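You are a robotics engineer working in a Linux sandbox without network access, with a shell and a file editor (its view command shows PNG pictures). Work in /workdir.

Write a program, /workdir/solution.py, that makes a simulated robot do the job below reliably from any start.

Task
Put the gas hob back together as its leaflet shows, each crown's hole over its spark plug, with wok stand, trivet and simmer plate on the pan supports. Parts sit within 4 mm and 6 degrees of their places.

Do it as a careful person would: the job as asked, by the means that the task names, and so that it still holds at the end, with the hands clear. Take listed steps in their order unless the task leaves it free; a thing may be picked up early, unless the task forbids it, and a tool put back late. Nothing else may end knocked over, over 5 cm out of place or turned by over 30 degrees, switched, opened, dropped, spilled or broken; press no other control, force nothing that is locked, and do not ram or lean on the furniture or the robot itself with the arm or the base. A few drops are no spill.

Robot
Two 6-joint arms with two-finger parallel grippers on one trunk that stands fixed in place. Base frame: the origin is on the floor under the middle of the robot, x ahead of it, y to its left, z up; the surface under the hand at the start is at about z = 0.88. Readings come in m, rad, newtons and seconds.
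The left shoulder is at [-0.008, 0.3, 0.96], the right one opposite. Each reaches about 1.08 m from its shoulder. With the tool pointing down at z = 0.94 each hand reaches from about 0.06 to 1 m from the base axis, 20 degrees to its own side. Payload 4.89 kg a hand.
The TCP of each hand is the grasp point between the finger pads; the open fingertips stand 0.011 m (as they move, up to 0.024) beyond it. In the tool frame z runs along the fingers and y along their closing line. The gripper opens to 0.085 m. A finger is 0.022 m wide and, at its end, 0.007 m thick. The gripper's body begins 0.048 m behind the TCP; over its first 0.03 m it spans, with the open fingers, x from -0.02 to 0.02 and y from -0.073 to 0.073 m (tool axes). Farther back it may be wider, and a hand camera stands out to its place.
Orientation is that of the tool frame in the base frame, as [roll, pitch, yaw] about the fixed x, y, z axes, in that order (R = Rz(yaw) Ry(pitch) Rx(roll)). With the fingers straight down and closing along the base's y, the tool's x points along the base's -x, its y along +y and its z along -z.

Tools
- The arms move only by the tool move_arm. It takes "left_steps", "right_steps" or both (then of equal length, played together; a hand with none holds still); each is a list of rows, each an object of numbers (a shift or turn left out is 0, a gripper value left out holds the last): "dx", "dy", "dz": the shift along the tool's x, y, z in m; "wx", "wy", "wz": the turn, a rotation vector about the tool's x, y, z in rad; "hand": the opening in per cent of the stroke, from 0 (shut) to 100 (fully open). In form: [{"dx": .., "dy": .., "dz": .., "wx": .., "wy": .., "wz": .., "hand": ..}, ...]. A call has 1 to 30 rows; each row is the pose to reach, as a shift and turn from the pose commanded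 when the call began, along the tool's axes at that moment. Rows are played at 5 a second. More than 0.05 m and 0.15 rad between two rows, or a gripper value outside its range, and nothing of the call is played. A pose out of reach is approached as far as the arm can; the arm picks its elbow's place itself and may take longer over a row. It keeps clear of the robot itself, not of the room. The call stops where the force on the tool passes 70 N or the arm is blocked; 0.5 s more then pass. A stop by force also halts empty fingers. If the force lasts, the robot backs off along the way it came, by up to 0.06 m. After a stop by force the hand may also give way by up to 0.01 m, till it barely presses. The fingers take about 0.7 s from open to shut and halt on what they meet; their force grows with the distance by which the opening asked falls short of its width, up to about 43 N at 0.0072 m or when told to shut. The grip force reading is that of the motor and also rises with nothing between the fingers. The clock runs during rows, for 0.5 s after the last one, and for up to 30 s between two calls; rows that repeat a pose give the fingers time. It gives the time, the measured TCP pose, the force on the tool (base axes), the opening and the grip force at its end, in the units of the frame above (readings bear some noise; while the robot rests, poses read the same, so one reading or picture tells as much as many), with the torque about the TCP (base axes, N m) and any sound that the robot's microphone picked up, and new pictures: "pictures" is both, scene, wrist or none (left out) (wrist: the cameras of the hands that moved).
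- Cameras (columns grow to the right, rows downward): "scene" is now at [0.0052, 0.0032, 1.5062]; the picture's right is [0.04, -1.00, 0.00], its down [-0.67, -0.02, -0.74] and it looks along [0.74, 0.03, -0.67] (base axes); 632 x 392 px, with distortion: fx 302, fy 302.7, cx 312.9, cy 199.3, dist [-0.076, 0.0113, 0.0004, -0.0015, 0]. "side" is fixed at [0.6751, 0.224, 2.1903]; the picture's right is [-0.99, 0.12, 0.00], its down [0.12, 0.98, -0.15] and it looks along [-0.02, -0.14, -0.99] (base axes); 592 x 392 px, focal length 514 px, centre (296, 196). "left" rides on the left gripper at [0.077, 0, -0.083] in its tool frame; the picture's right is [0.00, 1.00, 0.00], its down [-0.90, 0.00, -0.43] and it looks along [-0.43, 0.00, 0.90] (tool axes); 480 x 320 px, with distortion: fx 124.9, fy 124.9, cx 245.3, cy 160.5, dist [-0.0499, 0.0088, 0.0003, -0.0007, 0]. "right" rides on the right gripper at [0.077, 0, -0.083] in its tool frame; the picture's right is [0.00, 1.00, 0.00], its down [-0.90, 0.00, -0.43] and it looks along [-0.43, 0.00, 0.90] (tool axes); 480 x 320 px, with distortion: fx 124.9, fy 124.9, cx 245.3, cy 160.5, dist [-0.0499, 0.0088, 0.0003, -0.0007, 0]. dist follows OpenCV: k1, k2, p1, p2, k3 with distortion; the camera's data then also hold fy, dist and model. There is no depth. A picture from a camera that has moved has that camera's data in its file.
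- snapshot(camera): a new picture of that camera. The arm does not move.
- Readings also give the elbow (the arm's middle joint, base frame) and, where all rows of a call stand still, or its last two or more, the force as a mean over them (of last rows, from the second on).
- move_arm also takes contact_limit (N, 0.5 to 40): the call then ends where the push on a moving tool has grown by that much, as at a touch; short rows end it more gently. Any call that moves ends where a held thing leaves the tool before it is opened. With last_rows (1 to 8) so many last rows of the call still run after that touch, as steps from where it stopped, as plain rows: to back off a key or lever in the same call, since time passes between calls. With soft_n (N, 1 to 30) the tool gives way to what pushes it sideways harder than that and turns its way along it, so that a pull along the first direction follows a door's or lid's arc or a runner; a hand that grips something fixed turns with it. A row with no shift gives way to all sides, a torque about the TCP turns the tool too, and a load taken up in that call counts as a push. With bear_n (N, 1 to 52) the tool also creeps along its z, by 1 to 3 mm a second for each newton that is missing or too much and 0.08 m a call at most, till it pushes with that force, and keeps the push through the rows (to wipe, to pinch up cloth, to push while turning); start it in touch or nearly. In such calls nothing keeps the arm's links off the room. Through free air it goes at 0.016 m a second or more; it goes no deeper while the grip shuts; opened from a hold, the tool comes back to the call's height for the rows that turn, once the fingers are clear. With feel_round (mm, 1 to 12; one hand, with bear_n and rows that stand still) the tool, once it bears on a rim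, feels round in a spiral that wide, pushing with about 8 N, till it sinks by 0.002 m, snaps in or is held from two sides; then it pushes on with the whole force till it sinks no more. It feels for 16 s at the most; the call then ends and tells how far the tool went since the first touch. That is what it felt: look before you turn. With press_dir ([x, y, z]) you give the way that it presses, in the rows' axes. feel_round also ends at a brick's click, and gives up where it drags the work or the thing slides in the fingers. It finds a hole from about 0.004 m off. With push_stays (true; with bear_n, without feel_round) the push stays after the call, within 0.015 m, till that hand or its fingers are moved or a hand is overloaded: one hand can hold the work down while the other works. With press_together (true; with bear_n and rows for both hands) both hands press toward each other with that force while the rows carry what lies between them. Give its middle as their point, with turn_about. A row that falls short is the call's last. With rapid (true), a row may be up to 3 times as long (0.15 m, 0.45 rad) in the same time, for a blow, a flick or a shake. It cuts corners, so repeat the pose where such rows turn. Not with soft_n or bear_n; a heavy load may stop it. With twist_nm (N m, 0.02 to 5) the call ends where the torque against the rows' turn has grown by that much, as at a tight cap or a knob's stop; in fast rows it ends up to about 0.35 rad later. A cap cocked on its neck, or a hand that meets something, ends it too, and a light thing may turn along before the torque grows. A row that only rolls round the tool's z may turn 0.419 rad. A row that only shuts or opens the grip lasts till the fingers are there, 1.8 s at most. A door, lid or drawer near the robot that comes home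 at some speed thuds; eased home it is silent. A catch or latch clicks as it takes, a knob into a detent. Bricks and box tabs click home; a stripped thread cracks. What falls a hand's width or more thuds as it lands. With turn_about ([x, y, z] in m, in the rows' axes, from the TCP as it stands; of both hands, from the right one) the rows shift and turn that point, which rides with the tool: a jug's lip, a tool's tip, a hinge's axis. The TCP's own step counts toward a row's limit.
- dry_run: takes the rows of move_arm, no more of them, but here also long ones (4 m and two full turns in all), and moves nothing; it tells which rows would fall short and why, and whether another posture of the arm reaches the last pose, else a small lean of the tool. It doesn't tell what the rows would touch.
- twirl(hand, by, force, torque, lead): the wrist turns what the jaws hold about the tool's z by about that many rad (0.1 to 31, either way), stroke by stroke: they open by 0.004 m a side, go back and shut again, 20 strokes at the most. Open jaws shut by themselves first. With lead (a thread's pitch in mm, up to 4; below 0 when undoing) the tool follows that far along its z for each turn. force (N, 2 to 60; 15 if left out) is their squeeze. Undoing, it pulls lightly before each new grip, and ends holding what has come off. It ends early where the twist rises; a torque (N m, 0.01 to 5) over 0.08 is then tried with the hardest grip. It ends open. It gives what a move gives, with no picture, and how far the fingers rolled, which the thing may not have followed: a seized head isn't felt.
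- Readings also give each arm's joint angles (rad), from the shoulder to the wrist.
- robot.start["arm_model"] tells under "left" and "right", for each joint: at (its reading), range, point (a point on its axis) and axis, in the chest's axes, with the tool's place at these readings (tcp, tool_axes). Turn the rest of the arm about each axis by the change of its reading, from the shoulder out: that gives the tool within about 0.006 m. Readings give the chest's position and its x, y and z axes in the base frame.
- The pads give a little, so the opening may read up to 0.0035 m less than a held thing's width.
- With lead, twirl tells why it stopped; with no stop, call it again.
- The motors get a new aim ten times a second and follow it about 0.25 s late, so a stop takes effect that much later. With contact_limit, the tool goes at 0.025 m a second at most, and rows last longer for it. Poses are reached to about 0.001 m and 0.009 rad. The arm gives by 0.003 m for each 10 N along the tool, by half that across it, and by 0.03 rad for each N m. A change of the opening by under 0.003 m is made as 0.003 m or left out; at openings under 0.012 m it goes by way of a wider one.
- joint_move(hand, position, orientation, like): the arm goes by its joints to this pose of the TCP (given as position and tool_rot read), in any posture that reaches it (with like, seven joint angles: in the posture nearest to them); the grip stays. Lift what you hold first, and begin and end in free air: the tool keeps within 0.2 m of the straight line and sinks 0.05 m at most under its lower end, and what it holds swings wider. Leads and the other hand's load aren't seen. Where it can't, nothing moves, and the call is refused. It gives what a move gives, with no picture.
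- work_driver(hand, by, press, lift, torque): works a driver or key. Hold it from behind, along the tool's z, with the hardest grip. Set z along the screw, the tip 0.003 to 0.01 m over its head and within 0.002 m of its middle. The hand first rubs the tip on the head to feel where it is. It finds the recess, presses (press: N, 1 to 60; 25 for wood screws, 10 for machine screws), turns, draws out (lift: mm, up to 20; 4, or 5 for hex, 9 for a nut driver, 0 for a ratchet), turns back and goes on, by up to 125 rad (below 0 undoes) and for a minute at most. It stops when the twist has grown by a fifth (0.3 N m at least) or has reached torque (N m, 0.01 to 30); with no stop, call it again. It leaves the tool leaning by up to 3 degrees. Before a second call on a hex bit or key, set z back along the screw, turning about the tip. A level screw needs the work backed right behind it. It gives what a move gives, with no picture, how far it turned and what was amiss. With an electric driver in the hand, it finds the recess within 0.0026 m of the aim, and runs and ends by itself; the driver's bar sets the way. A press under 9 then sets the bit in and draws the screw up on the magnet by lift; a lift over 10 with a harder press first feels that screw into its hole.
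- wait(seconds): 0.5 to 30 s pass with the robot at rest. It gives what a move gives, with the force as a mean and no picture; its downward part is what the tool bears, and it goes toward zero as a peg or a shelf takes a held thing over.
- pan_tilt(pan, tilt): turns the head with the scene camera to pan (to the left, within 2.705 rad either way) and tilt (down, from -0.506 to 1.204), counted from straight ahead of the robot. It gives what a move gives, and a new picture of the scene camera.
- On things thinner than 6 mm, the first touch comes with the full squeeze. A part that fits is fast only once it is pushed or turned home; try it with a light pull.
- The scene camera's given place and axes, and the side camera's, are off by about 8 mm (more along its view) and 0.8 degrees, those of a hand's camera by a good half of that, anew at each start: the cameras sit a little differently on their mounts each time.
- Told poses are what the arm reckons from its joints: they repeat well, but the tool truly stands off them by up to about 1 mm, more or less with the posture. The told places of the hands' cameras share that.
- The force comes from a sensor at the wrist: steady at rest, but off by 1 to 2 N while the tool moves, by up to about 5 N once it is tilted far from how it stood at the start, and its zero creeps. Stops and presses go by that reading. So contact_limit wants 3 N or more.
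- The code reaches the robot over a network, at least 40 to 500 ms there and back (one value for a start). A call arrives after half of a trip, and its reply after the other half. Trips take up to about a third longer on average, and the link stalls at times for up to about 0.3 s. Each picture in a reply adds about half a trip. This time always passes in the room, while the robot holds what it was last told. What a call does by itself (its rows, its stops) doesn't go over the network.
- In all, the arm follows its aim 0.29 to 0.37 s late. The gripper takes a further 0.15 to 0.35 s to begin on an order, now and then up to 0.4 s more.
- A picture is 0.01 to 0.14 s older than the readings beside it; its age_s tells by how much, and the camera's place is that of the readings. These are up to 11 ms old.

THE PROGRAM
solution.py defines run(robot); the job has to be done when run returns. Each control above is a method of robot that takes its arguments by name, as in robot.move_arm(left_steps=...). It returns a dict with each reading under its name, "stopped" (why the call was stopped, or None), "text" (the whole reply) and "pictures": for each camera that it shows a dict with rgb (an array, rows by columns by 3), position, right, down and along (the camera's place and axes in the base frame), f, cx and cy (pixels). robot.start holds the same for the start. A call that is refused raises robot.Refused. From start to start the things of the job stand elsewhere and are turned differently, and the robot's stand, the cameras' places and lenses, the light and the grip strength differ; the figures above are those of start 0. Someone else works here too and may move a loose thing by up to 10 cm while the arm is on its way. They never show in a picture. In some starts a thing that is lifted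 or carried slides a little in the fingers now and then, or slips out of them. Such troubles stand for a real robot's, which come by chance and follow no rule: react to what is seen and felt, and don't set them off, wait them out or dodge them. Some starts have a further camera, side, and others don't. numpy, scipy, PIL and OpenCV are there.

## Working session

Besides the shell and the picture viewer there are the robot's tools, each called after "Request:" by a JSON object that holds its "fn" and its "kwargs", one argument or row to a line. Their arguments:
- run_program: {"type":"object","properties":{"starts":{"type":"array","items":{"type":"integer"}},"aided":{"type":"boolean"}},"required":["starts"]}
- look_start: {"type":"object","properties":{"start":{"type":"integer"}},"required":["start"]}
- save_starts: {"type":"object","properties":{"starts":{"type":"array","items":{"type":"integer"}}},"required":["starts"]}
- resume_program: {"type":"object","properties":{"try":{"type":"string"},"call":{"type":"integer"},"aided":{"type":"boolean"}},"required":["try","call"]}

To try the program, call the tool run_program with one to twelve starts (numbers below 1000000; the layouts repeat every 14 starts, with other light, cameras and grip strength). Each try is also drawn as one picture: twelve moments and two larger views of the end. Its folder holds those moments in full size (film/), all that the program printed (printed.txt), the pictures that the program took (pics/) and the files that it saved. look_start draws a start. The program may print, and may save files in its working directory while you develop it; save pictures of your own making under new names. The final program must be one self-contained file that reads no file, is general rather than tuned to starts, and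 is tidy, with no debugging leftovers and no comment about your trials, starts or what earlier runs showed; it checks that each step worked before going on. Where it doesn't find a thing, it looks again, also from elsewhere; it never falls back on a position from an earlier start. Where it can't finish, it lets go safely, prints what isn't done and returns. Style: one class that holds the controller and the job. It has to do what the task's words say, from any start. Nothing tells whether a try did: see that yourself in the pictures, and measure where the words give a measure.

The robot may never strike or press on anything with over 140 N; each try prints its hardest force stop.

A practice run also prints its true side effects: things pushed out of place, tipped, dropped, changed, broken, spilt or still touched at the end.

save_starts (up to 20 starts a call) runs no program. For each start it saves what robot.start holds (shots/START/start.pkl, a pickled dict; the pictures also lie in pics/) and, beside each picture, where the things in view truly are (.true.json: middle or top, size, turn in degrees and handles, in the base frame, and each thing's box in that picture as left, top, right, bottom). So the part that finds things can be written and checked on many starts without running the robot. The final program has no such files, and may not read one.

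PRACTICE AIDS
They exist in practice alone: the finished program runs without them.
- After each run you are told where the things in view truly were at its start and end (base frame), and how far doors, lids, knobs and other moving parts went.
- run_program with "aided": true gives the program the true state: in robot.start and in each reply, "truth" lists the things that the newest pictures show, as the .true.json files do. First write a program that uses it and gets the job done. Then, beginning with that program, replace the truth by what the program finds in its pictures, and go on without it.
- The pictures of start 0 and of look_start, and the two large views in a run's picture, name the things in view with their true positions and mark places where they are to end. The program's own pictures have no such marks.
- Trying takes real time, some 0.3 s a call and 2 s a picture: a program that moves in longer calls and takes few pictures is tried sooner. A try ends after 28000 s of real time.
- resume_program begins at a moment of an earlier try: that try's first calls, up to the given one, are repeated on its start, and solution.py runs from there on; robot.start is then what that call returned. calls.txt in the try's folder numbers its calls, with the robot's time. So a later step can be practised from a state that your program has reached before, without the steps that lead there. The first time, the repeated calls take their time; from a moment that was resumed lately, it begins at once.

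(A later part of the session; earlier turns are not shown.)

Request:
{"fn": "run_program", "kwargs": {
  "starts": [1023,1024,1025,1026,1027,1030,1031,1033,1034,1035],
  "aided": false
}}

```text
start 1023: the program ran to its end; ended at 1303 s after 445 calls; force stops 0; side effects: none; picture: runs/057_start1023/film.png
truly, at the start (base frame, m): medium burner crown middle [0.914, 0.178, 0.889], turned 154.0 degrees; medium burner cap middle [0.809, -0.012, 0.882], turned -90.0 degrees; wok burner crown middle [0.672, 0.297, 0.891], turned -90.0 degrees; wok centre cap middle [0.518, 0.272, 0.882], turned 19.0 degrees; wok burner ring middle [0.589, 0.048, 0.883], turned 83.0 degrees; large burner crown middle [0.795, 0.144, 0.889], turned -153.0 degrees; large burner cap middle [0.738, 0.037, 0.882], turned -90.0 degrees; small burner crown middle [0.559, 0.171, 0.89], turned -27.0 degrees; small burner cap middle [0.839, 0.048, 0.882], turned -90.0 degrees; left pan support middle [1.031, -0.23, 1.077], turned -89.0 degrees; right pan support middle [1.031, -0.51, 1.078], turned -90.0 degrees; wok stand middle [0.352, 0.309, 0.901], turned -84.0 degrees; brass trivet middle [0.44, 0.048, 0.888], turned -90.0 degrees; simmer plate middle [0.359, 0.129, 0.89], turned 142.0 degrees; hood fan switch middle [0.614, -0.276, 1.609], slid to 0.0 (shut 0.0, open 0.028)
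truly, at the end (base frame, m): medium burner crown middle [0.856, -0.19, 0.9], turned -28.0 degrees; medium burner cap middle [0.856, -0.19, 0.91], turned -90.0 degrees; wok burner crown middle [0.655, -0.176, 0.904], turned -90.0 degrees; wok centre cap middle [0.656, -0.177, 0.915], turned 19.0 degrees; wok burner ring middle [0.656, -0.176, 0.916], turned 81.0 degrees; large burner crown middle [0.854, -0.503, 0.9], turned -20.0 degrees; large burner cap middle [0.853, -0.502, 0.91], turned -87.0 degrees; small burner crown middle [0.653, -0.503, 0.897], turned -16.0 degrees; small burner cap middle [0.654, -0.502, 0.908], turned -90.0 degrees; left pan support middle [0.755, -0.218, 0.909], turned -90.0 degrees; right pan support middle [0.754, -0.502, 0.907], turned -90.0 degrees; wok stand middle [0.657, -0.171, 0.947], turned -91.0 degrees; brass trivet middle [0.653, -0.503, 0.933], turned -90.0 degrees; simmer plate middle [0.845, -0.494, 0.934], turned -89.0 degrees; large burner knob middle [0.533, -0.52, 0.896], turned to 0.0 degrees (shut 0.0, open 270.0); small burner knob middle [0.533, -0.46, 0.896], turned to 0.0 degrees (shut 0.0, open 270.0)
truly, parts that move: hood fan switch slides from 0 (shut) to 28 (open) mm: 0 at the start, 0 to 0 on the way, 0 at the end; large burner knob turns from 0 (shut) to 270 (open) degrees: 0 at the start, 0 to 0 on the way, 0 at the end; small burner knob turns from 0 (shut) to 270 (open) degrees: 0 at the start, 0 to 0 on the way, 0 at the end; medium burner knob turns from 0 (shut) to 270 (open) degrees: 0 at the start, 0 to 0 on the way, 0 at the end; wok burner knob turns from 0 (shut) to 270 (open) degrees: 0 at the start, 0 to 0 on the way, 0 at the end; top pan unit pan drawer slides from 0 (shut) to 475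 (open) mm: 0 at the start, 0 to 0 on the way, 0 at the end; gas cock turns from 90 (shut) to 0 (open) degrees: 90 at the start, 90 to 90 on the way, 90 at the end; kettle lid turns from 0 (shut) to 82 (open) degrees: -0 at the start, -0 to -0 on the way, -0 at the end
Setback with the simmer plate at 1030 s: the simmer plate is not in the fingers
The hob is back together.

start 1024: the program ran to its end; ended at 1404 s after 444 calls; force stops 0; side effects: none; picture: runs/057_start1024/film.png
truly, at the start (base frame, m): medium burner crown middle [0.91, 0.338, 0.889], turned -175.0 degrees; medium burner cap middle [0.827, 0.098, 0.882], turned -94.0 degrees; wok burner crown middle [0.65, 0.443, 0.891], turned -89.0 degrees; wok centre cap middle [0.54, 0.42, 0.882], turned 8.0 degrees; wok burner ring middle [0.615, 0.122, 0.883], turned -90.0 degrees; large burner crown middle [0.795, 0.243, 0.889], turned -153.0 degrees; large burner cap middle [0.738, 0.137, 0.882], turned -90.0 degrees; small burner crown middle [0.546, 0.322, 0.89], turned -12.0 degrees; small burner cap middle [0.938, 0.244, 0.882], turned -148.0 degrees; left pan support middle [1.031, -0.13, 1.077], turned -89.0 degrees; right pan support middle [1.031, -0.411, 1.078], turned -90.0 degrees; wok stand middle [0.346, 0.406, 0.901], turned -80.0 degrees; brass trivet middle [0.47, 0.172, 0.888], turned -106.0 degrees; simmer plate middle [0.347, 0.233, 0.89], turned 135.0 degrees; medium burner knob middle [0.533, -0.24, 0.896], turned to 0.0 degrees (shut 0.0, open 270.0); wok burner knob middle [0.533, -0.3, 0.896], turned to 0.0 degrees (shut 0.0, open 270.0)
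truly, at the end (base frame, m): medium burner crown middle [0.856, -0.089, 0.9], turned -28.0 degrees; medium burner cap middle [0.856, -0.089, 0.91], turned -94.0 degrees; wok burner crown middle [0.656, -0.076, 0.904], turned -88.0 degrees; wok centre cap middle [0.655, -0.077, 0.916], turned 7.0 degrees; wok burner ring middle [0.655, -0.076, 0.916], turned -89.0 degrees; large burner crown middle [0.853, -0.403, 0.9], turned -20.0 degrees; large burner cap middle [0.856, -0.401, 0.911], turned -96.0 degrees; small burner crown middle [0.654, -0.403, 0.897], turned -16.0 degrees; small burner cap middle [0.654, -0.403, 0.908], turned -147.0 degrees; left pan support middle [0.756, -0.118, 0.909], turned -90.0 degrees; right pan support middle [0.756, -0.401, 0.907], turned -90.0 degrees; wok stand middle [0.657, -0.071, 0.947], turned -91.0 degrees; brass trivet middle [0.655, -0.402, 0.933], turned -89.0 degrees; simmer plate middle [0.846, -0.393, 0.934], turned -89.0 degrees; large burner knob middle [0.533, -0.42, 0.896], turned to 0.0 degrees (shut 0.0, open 270.0); hob leaflet middle [0.498, 0.667, 1.014], turned -14.0 degrees
truly, parts that move: medium burner knob turns from 0 (shut) to 270 (open) degrees: 0 at the start, 0 to 0 on the way, 0 at the end; wok burner knob turns from 0 (shut) to 270 (open) degrees: 0 at the start, 0 to 0 on the way, 0 at the end; large burner knob turns from 0 (shut) to 270 (open) degrees: 0 at the start, 0 to 0 on the way, 0 at the end; small burner knob turns from 0 (shut) to 270 (open) degrees: 0 at the start, 0 to 0 on the way, 0 at the end; top pan unit pan drawer slides from 0 (shut) to 475 (open) mm: 0 at the start, 0 to 0 on the way, 0 at the end; gas cock turns from 90 (shut) to 0 (open) degrees: 90 at the start, 90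 to 90 on the way, 90 at the end; kettle lid turns from 0 (shut) to 82 (open) degrees: -0 at the start, -0 to -0 on the way, -0 at the end; kettle switch turns from 0 (shut) to 14 (open) degrees: 0 at the start, 0 to 0 on the way, 0 at the end
Setback with the simmer plate at 1224 s: stopped in row 17 (left hand): the arm was blocked (arm near the other arm); the commanded pose is now the measured one
The hob is back together.

start 1025: the program ran to its end; ended at 1549 s after 561 calls; force stops 0; side effects: none; picture: runs/057_start1025/film.png
truly, at the start (base frame, m): medium burner crown middle [0.918, 0.2, 0.889], turned -25.0 degrees; medium burner cap middle [0.809, 0.038, 0.882], turned -90.0 degrees; wok burner crown middle [0.577, 0.379, 0.891], turned -72.0 degrees; wok centre cap middle [0.574, 0.165, 0.882], turned -90.0 degrees; wok burner ring middle [0.577, 0.077, 0.883], turned -90.0 degrees; large burner crown middle [0.795, 0.193, 0.889], turned -153.0 degrees; large burner cap middle [0.722, 0.067, 0.882], turned -90.0 degrees; small burner crown middle [0.552, 0.238, 0.89], turned 2.0 degrees; small burner cap middle [0.839, 0.098, 0.882], turned -90.0 degrees; left pan support middle [1.031, -0.18, 1.077], turned -89.0 degrees; right pan support middle [1.031, -0.461, 1.078], turned -90.0 degrees; wok stand middle [0.361, 0.353, 0.901], turned -81.0 degrees; brass trivet middle [0.436, 0.096, 0.888], turned -91.0 degrees; simmer plate middle [0.351, 0.171, 0.89], turned 131.0 degrees; hood fan switch middle [0.614, -0.226, 1.609], slid to 0.0 (shut 0.0, open 0.028); hood light switch middle [0.614, -0.326, 1.609], slid to 0.0 (shut 0.0, open 0.028)
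truly, at the end (base frame, m): medium burner crown middle [0.856, -0.14, 0.9], turned -28.0 degrees; medium burner cap middle [0.855, -0.14, 0.91], turned -90.0 degrees; wok burner crown middle [0.656, -0.127, 0.904], turned -88.0 degrees; wok centre cap middle [0.655, -0.127, 0.916], turned -61.0 degrees; wok burner ring middle [0.656, -0.127, 0.916], turned -89.0 degrees; large burner crown middle [0.854, -0.453, 0.9], turned -20.0 degrees; large burner cap middle [0.854, -0.451, 0.91], turned -93.0 degrees; small burner crown middle [0.654, -0.453, 0.897], turned -16.0 degrees; small burner cap middle [0.654, -0.452, 0.908], turned -91.0 degrees; left pan support middle [0.755, -0.168, 0.909], turned -91.0 degrees; right pan support middle [0.754, -0.452, 0.907], turned -90.0 degrees; wok stand middle [0.657, -0.121, 0.947], turned -91.0 degrees; brass trivet middle [0.654, -0.453, 0.933], turned -90.0 degrees; simmer plate middle [0.793, 0.067, 0.89], turned 20.0 degrees; large burner knob middle [0.533, -0.47, 0.896], turned to 0.0 degrees (shut 0.0, open 270.0); small burner knob middle [0.533, -0.41, 0.896], turned to 0.0 degrees (shut 0.0, open 270.0)
truly, parts that move: hood fan switch slides from 0 (shut) to 28 (open) mm: 0 at the start, 0 to 0 on the way, 0 at the end; hood light switch slides from 0 (shut) to 28 (open) mm: 0 at the start, 0 to 0 on the way, 0 at the end; large burner knob turns from 0 (shut) to 270 (open) degrees: 0 at the start, 0 to 0 on the way, 0 at the end; small burner knob turns from 0 (shut) to 270 (open) degrees: 0 at the start, 0 to 0 on the way, 0 at the end; medium burner knob turns from 0 (shut) to 270 (open) degrees: 0 at the start, 0 to 0 on the way, 0 at the end; wok burner knob turns from 0 (shut) to 270 (open) degrees: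 0 at the start, 0 to 0 on the way, 0 at the end; top pan unit pan drawer slides from 0 (shut) to 475 (open) mm: 0 at the start, 0 to 0 on the way, 0 at the end; gas cock turns from 90 (shut) to 0 (open) degrees: 90 at the start, 90 to 90 on the way, 90 at the end
Setback with the wok cap at 496 s: the wok cap is not in the fingers
Setback with the wok cap at 652 s: the wok cap is not in the fingers
Setback with the simmer plate at 1151 s: the simmer plate is not in the fingers
Setback with the simmer plate at 1257 s: something is in the way of the fingers
Setback with the simmer plate at 1284 s: something is in the way of the fingers
Setback with the simmer plate at 1308 s: something is in the way of the fingers
Setback with the simmer plate at 1335 s: something is in the way of the fingers
Setback with the simmer plate at 1359 s: something is in the way of the fingers
Setback with the simmer plate at 1386 s: something is in the way of the fingers
Setback with the simmer plate at 1405 s: something is in the way of the fingers
Setback with the simmer plate at 1429 s: something is in the way of the fingers
Setback with the simmer plate at 1450 s: something is in the way of the fingers
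Setback with the simmer plate at 1481 s: the simmer plate is not in the fingers
Giving up: something is in the way of the fingers
Not in place: simmer plate

start 1026: the program ran to its end; ended at 1190 s after 422 calls; force stops 0; side effects: none; picture: runs/057_start1026/film.png
truly, at the start (base frame, m): medium burner crown middle [0.887, 0.215, 0.889], turned 175.0 degrees; medium burner cap middle [0.809, 0.038, 0.882], turned -90.0 degrees; wok burner crown middle [0.673, 0.347, 0.891], turned -90.0 degrees; wok centre cap middle [0.557, 0.308, 0.882], turned 149.0 degrees; wok burner ring middle [0.605, 0.082, 0.883], turned -93.0 degrees; large burner crown middle [0.795, 0.193, 0.889], turned -153.0 degrees; large burner cap middle [0.738, 0.087, 0.882], turned -90.0 degrees; small burner crown middle [0.544, 0.223, 0.89], turned 8.0 degrees; small burner cap middle [0.839, 0.098, 0.882], turned -90.0 degrees; left pan support middle [1.031, -0.18, 1.077], turned -89.0 degrees; right pan support middle [1.031, -0.461, 1.078], turned -90.0 degrees; wok stand middle [0.407, 0.341, 0.901], turned -84.0 degrees; brass trivet middle [0.453, 0.117, 0.888], turned -77.0 degrees; simmer plate middle [0.359, 0.192, 0.89], turned 132.0 degrees; medium burner knob middle [0.533, -0.29, 0.896], turned to 0.0 degrees (shut 0.0, open 270.0); wok burner knob middle [0.533, -0.35, 0.896], turned to 0.0 degrees (shut 0.0, open 270.0)
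truly, at the end (base frame, m): medium burner crown middle [0.857, -0.139, 0.9], turned -28.0 degrees; medium burner cap middle [0.857, -0.139, 0.91], turned -90.0 degrees; wok burner crown middle [0.656, -0.126, 0.904], turned -88.0 degrees; wok centre cap middle [0.656, -0.126, 0.915], turned 149.0 degrees; wok burner ring middle [0.655, -0.125, 0.916], turned -94.0 degrees; large burner crown middle [0.854, -0.453, 0.9], turned -17.0 degrees; large burner cap middle [0.855, -0.451, 0.91], turned -80.0 degrees; small burner crown middle [0.654, -0.452, 0.897], turned -16.0 degrees; small burner cap middle [0.654, -0.452, 0.908], turned -91.0 degrees; left pan support middle [0.756, -0.168, 0.909], turned -90.0 degrees; right pan support middle [0.756, -0.452, 0.907], turned -90.0 degrees; wok stand middle [0.657, -0.121, 0.947], turned -91.0 degrees; brass trivet middle [0.655, -0.452, 0.933], turned -91.0 degrees; simmer plate middle [0.847, -0.443, 0.934], turned -89.0 degrees; large burner knob middle [0.533, -0.47, 0.896], turned to 0.0 degrees (shut 0.0, open 270.0); small burner knob middle [0.533, -0.41, 0.896], turned to 0.0 degrees (shut 0.0, open 270.0)
truly, parts that move: medium burner knob turns from 0 (shut) to 270 (open) degrees: 0 at the start, 0 to 0 on the way, 0 at the end; wok burner knob turns from 0 (shut) to 270 (open) degrees: 0 at the start, 0 to 0 on the way, 0 at the end; large burner knob turns from 0 (shut) to 270 (open) degrees: 0 at the start, 0 to 0 on the way, 0 at the end; small burner knob turns from 0 (shut) to 270 (open) degrees: 0 at the start, 0 to 0 on the way, 0 at the end; top pan unit pan drawer slides from 0 (shut) to 475 (open) mm: 0 at the start, 0 to 0 on the way, 0 at the end; gas cock turns from 90 (shut) to 0 (open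) degrees: 90 at the start, 90 to 90 on the way, 90 at the end; kettle lid turns from 0 (shut) to 82 (open) degrees: -0 at the start, -0 to -0 on the way, -0 at the end
Setback with the simmer plate at 1079 s: no arm can get at the simmer plate
The hob is back together.

start 1027: the program ran to its end; ended at 1219 s after 420 calls; force stops 0; side effects: none; picture: runs/057_start1027/film.png
truly, at the start (base frame, m): medium burner crown middle [0.918, 0.26, 0.889], turned 97.0 degrees; medium burner cap middle [0.809, 0.088, 0.882], turned -90.0 degrees; wok burner crown middle [0.651, 0.408, 0.891], turned -82.0 degrees; wok centre cap middle [0.613, 0.21, 0.882], turned -90.0 degrees; wok burner ring middle [0.615, 0.122, 0.883], turned -90.0 degrees; large burner crown middle [0.795, 0.243, 0.889], turned -153.0 degrees; large burner cap middle [0.738, 0.137, 0.882], turned -90.0 degrees; small burner crown middle [0.545, 0.292, 0.89], turned -4.0 degrees; small burner cap middle [0.839, 0.148, 0.882], turned -90.0 degrees; left pan support middle [1.031, -0.13, 1.077], turned -89.0 degrees; right pan support middle [1.031, -0.411, 1.078], turned -90.0 degrees; wok stand middle [0.477, 0.415, 0.901], turned -88.0 degrees; brass trivet middle [0.46, 0.176, 0.888], turned -78.0 degrees; simmer plate middle [0.367, 0.281, 0.89], turned 146.0 degrees; hood fan switch middle [0.614, -0.176, 1.609], slid to 0.0 (shut 0.0, open 0.028); medium burner knob middle [0.533, -0.24, 0.896], turned to 0.0 degrees (shut 0.0, open 270.0)
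truly, at the end (base frame, m): medium burner crown middle [0.857, -0.09, 0.9], turned -28.0 degrees; medium burner cap middle [0.857, -0.09, 0.91], turned -90.0 degrees; wok burner crown middle [0.656, -0.076, 0.904], turned -89.0 degrees; wok centre cap middle [0.656, -0.076, 0.916], turned -90.0 degrees; wok burner ring middle [0.656, -0.076, 0.916], turned -91.0 degrees; large burner crown middle [0.853, -0.403, 0.9], turned -20.0 degrees; large burner cap middle [0.855, -0.402, 0.91], turned -96.0 degrees; small burner crown middle [0.654, -0.402, 0.897], turned -16.0 degrees; small burner cap middle [0.655, -0.403, 0.908], turned -90.0 degrees; left pan support middle [0.756, -0.119, 0.909], turned -90.0 degrees; right pan support middle [0.756, -0.402, 0.907], turned -90.0 degrees; wok stand middle [0.657, -0.071, 0.947], turned -90.0 degrees; brass trivet middle [0.654, -0.403, 0.933], turned -90.0 degrees; simmer plate middle [0.846, -0.394, 0.934], turned -89.0 degrees; large burner knob middle [0.533, -0.42, 0.896], turned to 0.0 degrees (shut 0.0, open 270.0); small burner knob middle [0.533, -0.36, 0.896], turned to 0.0 degrees (shut 0.0, open 270.0)
truly, parts that move: hood fan switch slides from 0 (shut) to 28 (open) mm: 0 at the start, 0 to 0 on the way, 0 at the end; medium burner knob turns from 0 (shut) to 270 (open) degrees: 0 at the start, 0 to 0 on the way, 0 at the end; large burner knob turns from 0 (shut) to 270 (open) degrees: 0 at the start, 0 to 0 on the way, 0 at the end; small burner knob turns from 0 (shut) to 270 (open) degrees: 0 at the start, 0 to 0 on the way, 0 at the end; wok burner knob turns from 0 (shut) to 270 (open) degrees: 0 at the start, 0 to 0 on the way, 0 at the end; top pan unit pan drawer slides from 0 (shut) to 475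 (open) mm: 0 at the start, 0 to 0 on the way, 0 at the end; kettle switch turns from 0 (shut) to 14 (open) degrees: 0 at the start, 0 to 0 on the way, 0 at the end
The hob is back together.

start 1030: the program ran to its end; ended at 1142 s after 395 calls; force stops 0; side effects: none; picture: runs/057_start1030/film.png
truly, at the start (base frame, m): medium burner crown middle [0.921, 0.173, 0.889], turned 114.0 degrees; medium burner cap middle [0.809, -0.062, 0.882], turned -90.0 degrees; wok burner crown middle [0.672, 0.247, 0.891], turned -90.0 degrees; wok centre cap middle [0.541, 0.272, 0.882], turned -73.0 degrees; wok burner ring middle [0.608, -0.02, 0.883], turned -92.0 degrees; large burner crown middle [0.808, 0.095, 0.889], turned -162.0 degrees; large burner cap middle [0.738, -0.013, 0.882], turned -90.0 degrees; small burner crown middle [0.531, 0.151, 0.89], turned 0.0 degrees; small burner cap middle [0.839, -0.002, 0.882], turned -90.0 degrees; left pan support middle [1.031, -0.28, 1.077], turned -89.0 degrees; right pan support middle [1.031, -0.56, 1.078], turned -90.0 degrees; wok stand middle [0.406, 0.244, 0.901], turned -92.0 degrees; brass trivet middle [0.44, 0.002, 0.888], turned -91.0 degrees; simmer plate middle [0.369, 0.091, 0.89], turned 134.0 degrees
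truly, at the end (base frame, m): medium burner crown middle [0.856, -0.239, 0.9], turned -28.0 degrees; medium burner cap middle [0.856, -0.239, 0.91], turned -89.0 degrees; wok burner crown middle [0.655, -0.226, 0.904], turned -87.0 degrees; wok centre cap middle [0.655, -0.226, 0.915], turned -73.0 degrees; wok burner ring middle [0.655, -0.226, 0.916], turned -92.0 degrees; large burner crown middle [0.854, -0.553, 0.9], turned -20.0 degrees; large burner cap middle [0.853, -0.551, 0.91], turned -90.0 degrees; small burner crown middle [0.655, -0.552, 0.897], turned -14.0 degrees; small burner cap middle [0.657, -0.551, 0.908], turned -90.0 degrees; left pan support middle [0.755, -0.267, 0.909], turned -91.0 degrees; right pan support middle [0.755, -0.551, 0.907], turned -90.0 degrees; wok stand middle [0.657, -0.22, 0.947], turned -90.0 degrees; brass trivet middle [0.654, -0.552, 0.933], turned -90.0 degrees; simmer plate middle [0.845, -0.543, 0.934], turned -89.0 degrees; large burner knob middle [0.533, -0.57, 0.896], turned to 0.0 degrees (shut 0.0, open 270.0); small burner knob middle [0.533, -0.51, 0.896], turned to 0.0 degrees (shut 0.0, open 270.0)
truly, parts that move: large burner knob turns from 0 (shut) to 270 (open) degrees: 0 at the start, 0 to 0 on the way, 0 at the end; small burner knob turns from 0 (shut) to 270 (open) degrees: 0 at the start, 0 to 0 on the way, 0 at the end; medium burner knob turns from 0 (shut) to 270 (open) degrees: 0 at the start, 0 to 0 on the way, 0 at the end; wok burner knob turns from 0 (shut) to 270 (open) degrees: 0 at the start, 0 to 0 on the way, 0 at the end; top pan unit pan drawer slides from 0 (shut) to 475 (open) mm: 0 at the start, 0 to 0 on the way, 0 at the end; gas cock turns from 90 (shut) to 0 (open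) degrees: 90 at the start, 90 to 90 on the way, 90 at the end
The hob is back together.

start 1031: the program ran to its end; ended at 1033 s after 375 calls; force stops 0; side effects: none; picture: runs/057_start1031/film.png
truly, at the start (base frame, m): medium burner crown middle [0.898, -0.476, 0.889], turned 47.0 degrees; medium burner cap middle [0.705, -0.51, 0.882], turned -135.0 degrees; wok burner crown middle [0.849, -0.167, 0.891], turned -136.0 degrees; wok centre cap middle [0.764, -0.09, 0.882], turned 25.0 degrees; wok burner ring middle [0.592, -0.348, 0.883], turned -135.0 degrees; large burner crown middle [0.809, -0.392, 0.889], turned 158.0 degrees; large burner cap middle [0.689, -0.425, 0.882], turned -135.0 degrees; small burner crown middle [0.658, -0.219, 0.89], turned -43.0 degrees; small burner cap middle [0.769, -0.488, 0.882], turned -135.0 degrees; left pan support middle [0.709, -0.821, 1.077], turned -134.0 degrees; right pan support middle [0.51, -1.019, 1.078], turned -135.0 degrees; wok stand middle [0.622, 0.031, 0.901], turned -136.0 degrees; brass trivet middle [0.518, -0.21, 0.888], turned -139.0 degrees; simmer plate middle [0.519, -0.093, 0.89], turned 108.0 degrees; hood fan switch middle [0.38, -0.558, 1.609], slid to 0.0 (shut 0.0, open 0.028); hood light switch middle [0.31, -0.629, 1.609], slid to 0.0 (shut 0.0, open 0.028)
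truly, at the end (base frame, m): medium burner crown middle [0.614, -0.668, 0.9], turned -73.0 degrees; medium burner cap middle [0.614, -0.669, 0.91], turned -135.0 degrees; wok burner crown middle [0.48, -0.518, 0.904], turned -133.0 degrees; wok centre cap middle [0.48, -0.518, 0.916], turned 25.0 degrees; wok burner ring middle [0.48, -0.517, 0.917], turned -134.0 degrees; large burner crown middle [0.389, -0.889, 0.9], turned -65.0 degrees; large burner cap middle [0.393, -0.888, 0.911], turned -138.0 degrees; small burner crown middle [0.249, -0.747, 0.897], turned -60.0 degrees; small burner cap middle [0.248, -0.746, 0.908], turned -135.0 degrees; left pan support middle [0.522, -0.618, 0.909], turned -135.0 degrees; right pan support middle [0.322, -0.818, 0.907], turned -135.0 degrees; wok stand middle [0.486, -0.514, 0.947], turned -135.0 degrees; brass trivet middle [0.249, -0.748, 0.933], turned -135.0 degrees; simmer plate middle [0.393, -0.877, 0.934], turned -134.0 degrees; medium burner knob middle [0.278, -0.547, 0.896], turned to 0.0 degrees (shut 0.0, open 270.0); wok burner knob middle [0.236, -0.589, 0.896], turned to 0.0 degrees (shut 0.0, open 270.0)
truly, parts that move: hood fan switch slides from 0 (shut) to 28 (open) mm: 0 at the start, 0 to 0 on the way, 0 at the end; hood light switch slides from 0 (shut) to 28 (open) mm: 0 at the start, 0 to 0 on the way, 0 at the end; medium burner knob turns from 0 (shut) to 270 (open) degrees: 0 at the start, 0 to 0 on the way, 0 at the end; wok burner knob turns from 0 (shut) to 270 (open) degrees: 0 at the start, 0 to 0 on the way, 0 at the end; top pan unit pan drawer slides from 0 (shut) to 475 (open) mm: 0 at the start, 0 to 0 on the way, 0 at the end; large burner knob turns from 0 (shut) to 270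 (open) degrees: 0 at the start, 0 to 0 on the way, 0 at the end; small burner knob turns from 0 (shut) to 270 (open) degrees: 0 at the start, 0 to 0 on the way, 0 at the end; gas cock turns from 90 (shut) to 0 (open) degrees: 90 at the start, 90 to 90 on the way, 90 at the end
The hob is back together.

start 1033: the program ran to its end; ended at 1239 s after 402 calls; force stops 0; side effects: none; picture: runs/057_start1033/film.png
truly, at the start (base frame, m): medium burner crown middle [0.911, 0.251, 0.889], turned -14.0 degrees; medium burner cap middle [0.809, 0.088, 0.882], turned -90.0 degrees; wok burner crown middle [0.664, 0.414, 0.891], turned -92.0 degrees; wok centre cap middle [0.541, 0.36, 0.882], turned -41.0 degrees; wok burner ring middle [0.587, 0.13, 0.883], turned -100.0 degrees; large burner crown middle [0.795, 0.243, 0.889], turned -153.0 degrees; large burner cap middle [0.738, 0.137, 0.882], turned -90.0 degrees; small burner crown middle [0.531, 0.285, 0.89], turned -3.0 degrees; small burner cap middle [0.839, 0.148, 0.882], turned -90.0 degrees; left pan support middle [1.031, -0.13, 1.077], turned -89.0 degrees; right pan support middle [1.031, -0.411, 1.078], turned -90.0 degrees; wok stand middle [0.41, 0.42, 0.901], turned -90.0 degrees; brass trivet middle [0.422, 0.19, 0.888], turned -55.0 degrees; simmer plate middle [0.358, 0.292, 0.89], turned 142.0 degrees; hood fan switch middle [0.614, -0.176, 1.609], slid to 0.0 (shut 0.0, open 0.028); medium burner knob middle [0.533, -0.24, 0.896], turned to 0.0 degrees (shut 0.0, open 270.0)
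truly, at the end (base frame, m): medium burner crown middle [0.856, -0.089, 0.9], turned -28.0 degrees; medium burner cap middle [0.856, -0.089, 0.91], turned -90.0 degrees; wok burner crown middle [0.656, -0.077, 0.904], turned -88.0 degrees; wok centre cap middle [0.655, -0.077, 0.915], turned -41.0 degrees; wok burner ring middle [0.655, -0.076, 0.916], turned -101.0 degrees; large burner crown middle [0.853, -0.403, 0.9], turned -20.0 degrees; large burner cap middle [0.854, -0.402, 0.91], turned -95.0 degrees; small burner crown middle [0.653, -0.402, 0.897], turned -16.0 degrees; small burner cap middle [0.652, -0.402, 0.908], turned -90.0 degrees; left pan support middle [0.755, -0.118, 0.909], turned -91.0 degrees; right pan support middle [0.755, -0.402, 0.907], turned -90.0 degrees; wok stand middle [0.657, -0.07, 0.947], turned -91.0 degrees; brass trivet middle [0.654, -0.403, 0.933], turned -90.0 degrees; simmer plate middle [0.845, -0.393, 0.934], turned -89.0 degrees; large burner knob middle [0.533, -0.42, 0.896], turned to 0.0 degrees (shut 0.0, open 270.0); hob leaflet middle [0.511, 0.643, 1.014], turned -7.0 degrees
truly, parts that move: hood fan switch slides from 0 (shut) to 28 (open) mm: 0 at the start, 0 to 0 on the way, 0 at the end; medium burner knob turns from 0 (shut) to 270 (open) degrees: 0 at the start, 0 to 0 on the way, 0 at the end; large burner knob turns from 0 (shut) to 270 (open) degrees: 0 at the start, 0 to 0 on the way, 0 at the end; small burner knob turns from 0 (shut) to 270 (open) degrees: 0 at the start, 0 to 0 on the way, 0 at the end; wok burner knob turns from 0 (shut) to 270 (open) degrees: 0 at the start, 0 to 0 on the way, 0 at the end; top pan unit pan drawer slides from 0 (shut) to 475 (open) mm: 0 at the start,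 0 to 0 on the way, 0 at the end; kettle lid turns from 0 (shut) to 82 (open) degrees: -0 at the start, -0 to -0 on the way, -0 at the end
Setback with the large crown at 403 s: the large crown is not in the fingers
The hob is back together.

start 1034: the program ran to its end; ended at 1132 s after 403 calls; force stops 0; side effects: none; picture: runs/057_start1034/film.png
truly, at the start (base frame, m): medium burner crown middle [0.921, -0.469, 0.889], turned -113.0 degrees; medium burner cap middle [0.705, -0.51, 0.882], turned -135.0 degrees; wok burner crown middle [0.827, -0.195, 0.891], turned -135.0 degrees; wok centre cap middle [0.744, -0.087, 0.882], turned 145.0 degrees; wok burner ring middle [0.592, -0.348, 0.883], turned -135.0 degrees; large burner crown middle [0.805, -0.39, 0.889], turned 162.0 degrees; large burner cap middle [0.689, -0.425, 0.882], turned -135.0 degrees; small burner crown middle [0.671, -0.176, 0.89], turned -30.0 degrees; small burner cap middle [0.769, -0.488, 0.882], turned -135.0 degrees; left pan support middle [0.709, -0.821, 1.077], turned -134.0 degrees; right pan support middle [0.51, -1.019, 1.078], turned -135.0 degrees; wok stand middle [0.638, 0.007, 0.901], turned -132.0 degrees; brass trivet middle [0.528, -0.208, 0.888], turned -129.0 degrees; simmer plate middle [0.511, -0.095, 0.89], turned 87.0 degrees; hood fan switch middle [0.38, -0.558, 1.609], slid to 0.0 (shut 0.0, open 0.028); hood light switch middle [0.31, -0.629, 1.609], slid to 0.0 (shut 0.0, open 0.028)
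truly, at the end (base frame, m): medium burner crown middle [0.613, -0.669, 0.9], turned -73.0 degrees; medium burner cap middle [0.613, -0.668, 0.91], turned -134.0 degrees; wok burner crown middle [0.48, -0.517, 0.904], turned -132.0 degrees; wok centre cap middle [0.48, -0.517, 0.916], turned 145.0 degrees; wok burner ring middle [0.481, -0.517, 0.917], turned -136.0 degrees; large burner crown middle [0.389, -0.888, 0.9], turned -64.0 degrees; large burner cap middle [0.39, -0.889, 0.91], turned -135.0 degrees; small burner crown middle [0.248, -0.747, 0.897], turned -61.0 degrees; small burner cap middle [0.248, -0.748, 0.908], turned -132.0 degrees; left pan support middle [0.522, -0.618, 0.909], turned -135.0 degrees; right pan support middle [0.32, -0.818, 0.907], turned -135.0 degrees; wok stand middle [0.485, -0.515, 0.947], turned -136.0 degrees; brass trivet middle [0.248, -0.748, 0.933], turned -136.0 degrees; simmer plate middle [0.391, -0.877, 0.934], turned -134.0 degrees; medium burner knob middle [0.278, -0.547, 0.896], turned to 0.0 degrees (shut 0.0, open 270.0); wok burner knob middle [0.236, -0.589, 0.896], turned to 0.0 degrees (shut 0.0, open 270.0)
truly, parts that move: hood fan switch slides from 0 (shut) to 28 (open) mm: 0 at the start, 0 to 0 on the way, 0 at the end; hood light switch slides from 0 (shut) to 28 (open) mm: 0 at the start, 0 to 0 on the way, 0 at the end; medium burner knob turns from 0 (shut) to 270 (open) degrees: 0 at the start, 0 to 0 on the way, 0 at the end; wok burner knob turns from 0 (shut) to 270 (open) degrees: 0 at the start, 0 to 0 on the way, 0 at the end; large burner knob turns from 0 (shut) to 270 (open) degrees: 0 at the start, 0 to 0 on the way, 0 at the end; small burner knob turns from 0 (shut) to 270 (open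) degrees: 0 at the start, 0 to 0 on the way, 0 at the end; top pan unit pan drawer slides from 0 (shut) to 475 (open) mm: 0 at the start, 0 to 0 on the way, 0 at the end; gas cock turns from 90 (shut) to 0 (open) degrees: 90 at the start, 90 to 90 on the way, 90 at the end
Setback with the small cap at 378 s: the small cap is not in the fingers
Setback with the simmer plate at 1014 s: no arm can get at the simmer plate
The hob is back together.

start 1035: the program ran to its end; ended at 1374 s after 498 calls; force stops 0; side effects: none; picture: runs/057_start1035/film.png
truly, at the start (base frame, m): medium burner crown middle [0.914, 0.243, 0.889], turned 96.0 degrees; medium burner cap middle [0.809, 0.038, 0.882], turned -90.0 degrees; wok burner crown middle [0.602, 0.382, 0.891], turned -92.0 degrees; wok centre cap middle [0.608, 0.153, 0.882], turned -90.0 degrees; wok burner ring middle [0.611, 0.065, 0.883], turned -90.0 degrees; large burner crown middle [0.795, 0.193, 0.889], turned -153.0 degrees; large burner cap middle [0.738, 0.087, 0.882], turned -90.0 degrees; small burner crown middle [0.564, 0.261, 0.89], turned 37.0 degrees; small burner cap middle [0.839, 0.098, 0.882], turned -90.0 degrees; left pan support middle [1.031, -0.18, 1.077], turned -89.0 degrees; right pan support middle [1.031, -0.461, 1.078], turned -90.0 degrees; wok stand middle [0.384, 0.348, 0.901], turned -101.0 degrees; brass trivet middle [0.472, 0.133, 0.888], turned -92.0 degrees; simmer plate middle [0.367, 0.197, 0.89], turned 135.0 degrees
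truly, at the end (base frame, m): medium burner crown middle [0.857, -0.14, 0.9], turned -29.0 degrees; medium burner cap middle [0.856, -0.139, 0.91], turned -89.0 degrees; wok burner crown middle [0.656, -0.127, 0.904], turned -88.0 degrees; wok centre cap middle [0.656, -0.127, 0.915], turned -89.0 degrees; wok burner ring middle [0.656, -0.126, 0.917], turned -89.0 degrees; large burner crown middle [0.854, -0.453, 0.9], turned -20.0 degrees; large burner cap middle [0.855, -0.452, 0.91], turned -80.0 degrees; small burner crown middle [0.655, -0.452, 0.897], turned -15.0 degrees; small burner cap middle [0.655, -0.453, 0.908], turned -88.0 degrees; left pan support middle [0.756, -0.169, 0.909], turned -91.0 degrees; right pan support middle [0.756, -0.452, 0.907], turned -90.0 degrees; wok stand middle [0.657, -0.121, 0.947], turned -90.0 degrees; brass trivet middle [0.655, -0.452, 0.933], turned -89.0 degrees; simmer plate middle [0.846, -0.444, 0.934], turned -89.0 degrees; large burner knob middle [0.533, -0.47, 0.896], turned to 0.0 degrees (shut 0.0, open 270.0); small burner knob middle [0.533, -0.41, 0.896], turned to 0.0 degrees (shut 0.0, open 270.0)
truly, parts that move: large burner knob turns from 0 (shut) to 270 (open) degrees: 0 at the start, 0 to 0 on the way, 0 at the end; small burner knob turns from 0 (shut) to 270 (open) degrees: 0 at the start, 0 to 0 on the way, 0 at the end; medium burner knob turns from 0 (shut) to 270 (open) degrees: 0 at the start, 0 to 0 on the way, 0 at the end; wok burner knob turns from 0 (shut) to 270 (open) degrees: 0 at the start, 0 to 0 on the way, 0 at the end; top pan unit pan drawer slides from 0 (shut) to 475 (open) mm: 0 at the start, 0 to 0 on the way, 0 at the end; gas cock turns from 90 (shut) to 0 (open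) degrees: 90 at the start, 90 to 90 on the way, 90 at the end; kettle lid turns from 0 (shut) to 82 (open) degrees: -0 at the start, -0 to -0 on the way, -0 at the end
Setback with the medium cap at 534 s: the medium cap is not in the fingers
Setback with the medium cap at 638 s: the medium cap is not in the fingers
Setback with the medium cap at 695 s: something is in the way of the fingers
Setback with the medium cap at 718 s: the medium cap is not in the fingers
Setback with the medium cap at 767 s: something is in the way of the fingers
Setback with the large cap at 842 s: the large cap is not at the edge of the glass
The hob is back together.
```

```bash
cd /workdir; ls runs/057_start1025/pics | tail -70 | tr '\n' ' '; awk '$2>1100' runs/057_start1025/calls.txt | awk '{printf "%s:%d ",$1,$2}'
```

```text
477_right.json 477_right.png 478_right.json 478_right.png 487_left.json 487_left.png 488_left.json 488_left.png 489_left.json 489_left.png 491_left.json 491_left.png 492_left.json 492_left.png 493_left.json 493_left.png 505_left.json 505_left.png 508_right.json 508_right.png 510_right.json 510_right.png 517_right.json 517_right.png 520_right.json 520_right.png 527_right.json 527_right.png 529_right.json 529_right.png 537_right.json 537_right.png 540_right.json 540_right.png 547_right.json 547_right.png 549_right.json 549_right.png 556_right.json 556_right.png 560_right.json 560_right.png 567_right.json 567_right.png 569_right.json 569_right.png 576_right.json 576_right.png 578_right.json 578_right.png 585_right.json 585_right.png 587_right.json 587_right.png 595_right.json 595_right.png 598_right.json 598_right.png 608_left.json 608_left.png 609_left.json 609_left.png 610_left.json 610_left.png 611_left.json 611_left.png 613_right.json 613_right.png 616_right.json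 616_right.png 413:1104 414:1110 415:1111 416:1114 417:1116 418:1118 419:1121 420:1122 421:1131 422:1136 423:1138 424:1139 425:1141 426:1143 427:1151 428:1153 429:1155 430:1160 431:1167 432:1170 433:1173 434:1179 435:1188 436:1196 437:1197 438:1200 439:1202 440:1204 441:1211 442:1217 443:1218 444:1221 445:1223 446:1226 447:1228 448:1230 449:1238 450:1244 451:1252 452:1253 453:1255 454:1256 455:1257 456:1258 457:1261 458:1265 459:1268 460:1275 461:1279 462:1280 463:1281 464:1283 465:1284 466:1285 467:1288 468:1293 469:1294 470:1302 471:1304 472:1305 473:1306 474:1307 475:1309 476:1312 477:1316 478:1319 479:1326 480:1330 481:1331 482:1333 483:1334 484:1335 485:1336 486:1339 487:1344 488:1345 489:1354 490:1355 491:1356 492:1358 493:1359 494:1360 495:1363 496:1367 497:1370 498:1377 499:1381 500:1382 501:1384 502:1385 503:1386 504:1388 505:1390 506:1395 507:1396 508:1400 509:1401 510:1403 511:1404 512:1405 513:1406 514:1409 515:1413 516:1415 517:1423 518:1425 519:1426 520:1427 521:1428 522:1430 523:1432 524:1437 525:1440 526:1444 527:1446 528:1447 529:1448 530:1450 531:1451 532:1454 533:1458 534:1461 535:1467 536:1471 537:1473 538:1474 539:1475 540:1476 541:1479 542:1480 543:1482 544:1484 545:1486 546:1491 547:1498 548:1501 549:1504 550:1510 551:1518 552:1524 553:1532 554:1533 555:1535 556:1536 557:1537 558:1538 559:1541 560:1543 561:1549 
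```

View /workdir/runs/057_start1025/film.png

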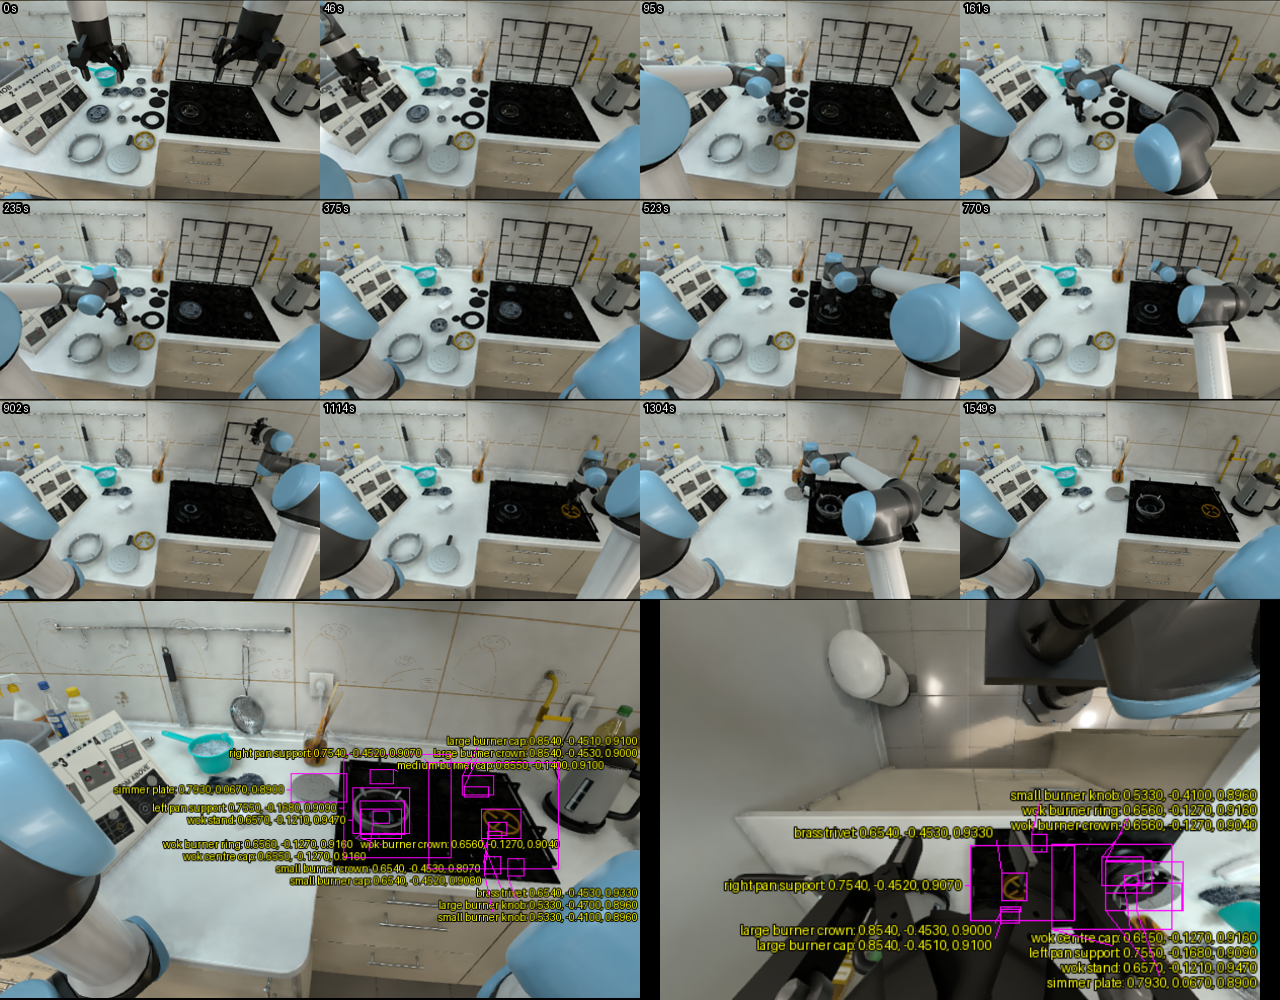

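```bash
cd /workdir && python - <<'EOF'
import cv2,numpy as np,glob
fs=['487_left','491_left','505_left','508_right','510_right','520_right','587_right','598_right','616_right']
ims=[]
for f in fs:
    im=cv2.imread(f'runs/057_start1025/pics/{f}.png'); cv2.putText(im,f,(5,18),0,.6,(0,255,255),2); ims.append(im)
cv2.imwrite('v/m1025.png',np.vstack([np.hstack(ims[i:i+3]) for i in (0,3,6)]))
EOF
cat runs/057_start1025/pics/510_right.json; cat dev.py | head -50; cat mock.py t13.py | head -90
```

```text
{"position": [0.6922, 0.0388, 1.0144], "right": [0.4034, 0.9151, -0.0021], "down": [0.8263, -0.3632, 0.4306], "along": [0.3933, -0.1754, -0.9025], "f": 124.9, "cx": 245.3, "cy": 160.5, "fy": 124.9, "dist": [-0.0499, 0.0088, 0.0003, -0.0007, 0], "model": "radial", "age_s": 0.045}import sys; sys.path.insert(0,'/workdir')
import pickle, numpy as np, copy, hob, glob, cv2
from hob import *
from lib import save
import os
for _f in "abc":
    if os.getcwd()=="/workdir" and os.path.exists(f"v/{_f}.png"): os.remove(f"v/{_f}.png")
np.set_printoptions(precision=4,suppress=True,linewidth=170)
def pack(v):
    d=dict(vars(v)); d['rgb']=v.rgb.astype(np.uint8); d['free']=v.free>0; d.pop('gray'); d.pop('tone',0); d.pop('dim',0); return d
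def unpack(d):
    v=Record(**d); v.rgb=v.rgb.astype(np.float32); v.gray=v.rgb.mean(2); v.free=v.free.astype(np.float32); v.dim=np.sqrt(cv2.GaussianBlur(v.gray,(0,0),.6)/255); v.tone=(v.rgb/(.9*np.percentile(v.rgb,90,axis=(0,1)))).min(2).astype(np.float32); return v
def load(run,start='*',cls=None,keep=lambda k:True):
    import lib
    f=glob.glob(f'/workdir/runs/{run:03d}_start{start}')[0]; D=pickle.load(open(f+'/data.pkl','rb')); J=(cls or hob.HobJob)(Record(start=lib.start(0),Refused=KeyError)); J.arms=D['arms']; [vars(a).setdefault('beyond',[]) for a in J.arms.values()]; J.start=int(f.split('start')[-1])
    J.V={k:unpack(v) for k,v in D['views'].items() if keep(k)}; D['views']=None; J.D=D; return J
def truthH(J,t,hand='right'):
    return J.to_hob(hand,np.array(t['centre'],float),np.eye(3))[0],np.radians(t.get('yaw',0))-J.arms[hand].yaw
TN={'wok ring':'wok burner ring','wok cap':'wok centre cap','trivet':'brass trivet','left support':'left pan support','right support':'right pan support'}
def tn(n): return TN.get(n) or (n.replace(' ',' burner ') if 'crown' in n or n.endswith('cap') else n)
"""kinematic stand-in: checks reach, row limits, link heights"""
from dev import *
import lib
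class Bot:
    class Refused(Exception): pass
    def __init__(s,n): s.start=lib.start(n%14); s.r=dict(s.start); s.J=HobJob(s); s.n=0; s.t=0; s.low=9; s.log=[]
    def move_arm(s,**kw):
        h='left' if 'left_steps' in kw else 'right'; J=s.J; J.reply=s.r; p0,R0=J.pose(h); rows=kw[h+'_steps']; assert 1<=len(rows)<=30
        pp,Rp=p0,R0; s.r=r=dict(s.r); q0=J.joints(h)
        for x in rows:
            p=p0+R0@[x.get(k,0) for k in('dx','dy','dz')]; R=R0@rot([x.get(k,0) for k in('wx','wy','wz')])
            assert np.linalg.norm(p-pp)<.0501 and np.linalg.norm(rotvec(Rp.T@R))<.1501,('row',np.linalg.norm(p-pp),np.linalg.norm(rotvec(Rp.T@R)))
            q=J.solve(h,p,R)
            if q is None: print('  UNREACH',h,p,R[:,2]); q=q0
            if abs(q-q0).max()>.6: print('  JUMP',h,p,q-q0)
            q0=q; pp,Rp=p,R; s.log.append((h,p,R,q))
            if 'hand' in x: r[h+'_grip_width']=x['hand']*.00085
        pb,Rb=J.to_base(h,p,R); r[h+'_position']=pb; r[h+'_tool_rot']=Rotation.from_matrix(Rb).as_euler('xyz'); r[h+'_joint angles']=np.insert(q,2,0)
        r['stopped']=None; s.n+=1; s.t+=len(rows)*.2+.8; r['time']=s.t; return r
def frame(J,n):
    R,t=lib.toK(n)
    for a in J.arms.values(): a.origin=R@[.7305,-.39,.88]+t; a.yaw=np.arctan2(R[1,0],R[0,0])
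"plans on all layouts with truth places"
from mock import *
import json,time,sys
def truth(n):
    R,t=lib.toK(n); T={}
    for f in glob.glob(f'/workdir/shots/{n}/**/*.true.json',recursive=True):
        d=json.load(open(f)); d=d['things'] if isinstance(d,dict) else d
        for x in d:
            if 'centre' in x: T[x['name']]=(R.T@(np.array(x['centre'])-t)-[.7305,-.39,.88],np.radians(x.get('yaw',0))-np.arctan2(R[1,0],R[0,0]))
    return T
H0=load(34,14).D['heights']
def setup(n,cls=HobJob):
    J=cls(Bot(n)); frame(J,n); T=truth(n); J.hand='right' if n in(9,12) else 'left'; J.heights=H0.copy()
    for a in J.arms.values(): a.calibrated=True
    for k,P in J.parts.items():
        c,y=T[tn(k)]
        if 'simmer' in k: y=y-134*DEG; c=c-.0125*toward(y)
        P.place,P.angle=at(c,0),y; J.heights[apart(J.table,c)<P.radius+.02]=0
    J.heights[(J.heights<.04)&(J.table[...,0]<-.17)]=0
    return J
if __name__=='__main__':
  for n in map(int,sys.argv[1:]):
    J=setup(n); t0=time.time(); out=[]
    for names in(CROWNS,CAPS,ACCESSORIES):
        parts=[J.parts[k] for k in names]
        for it in range(8):
            ready=[p for p in parts if not p.done and (not p.after or J.parts[p.after].done)]
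            if not ready: break
            P,w=min(((p,J.plan(p)) for p in ready),key=lambda x:x[1].cost)
            if not w.hand: out.append('FAIL '+str([p.name for p in ready])); break
            J.hand=w.hand; P.done=w.goal is P.goal; P.place=w.goal; P.angle+=w.turn; P.stops+=1
            out.append(f"{P.name[0]}{P.name.split()[-1][:2]}:{w.hand[0]}{int(np.degrees(np.arccos(min(1,-w.axes[2,2])))+.5)}/{w.cost*1e3:.1f}"+('' if P.done else f'->{w.goal[0]:.2f},{w.goal[1]:.2f}'))
    print(n,int(time.time()-t0),' '.join(out))
```

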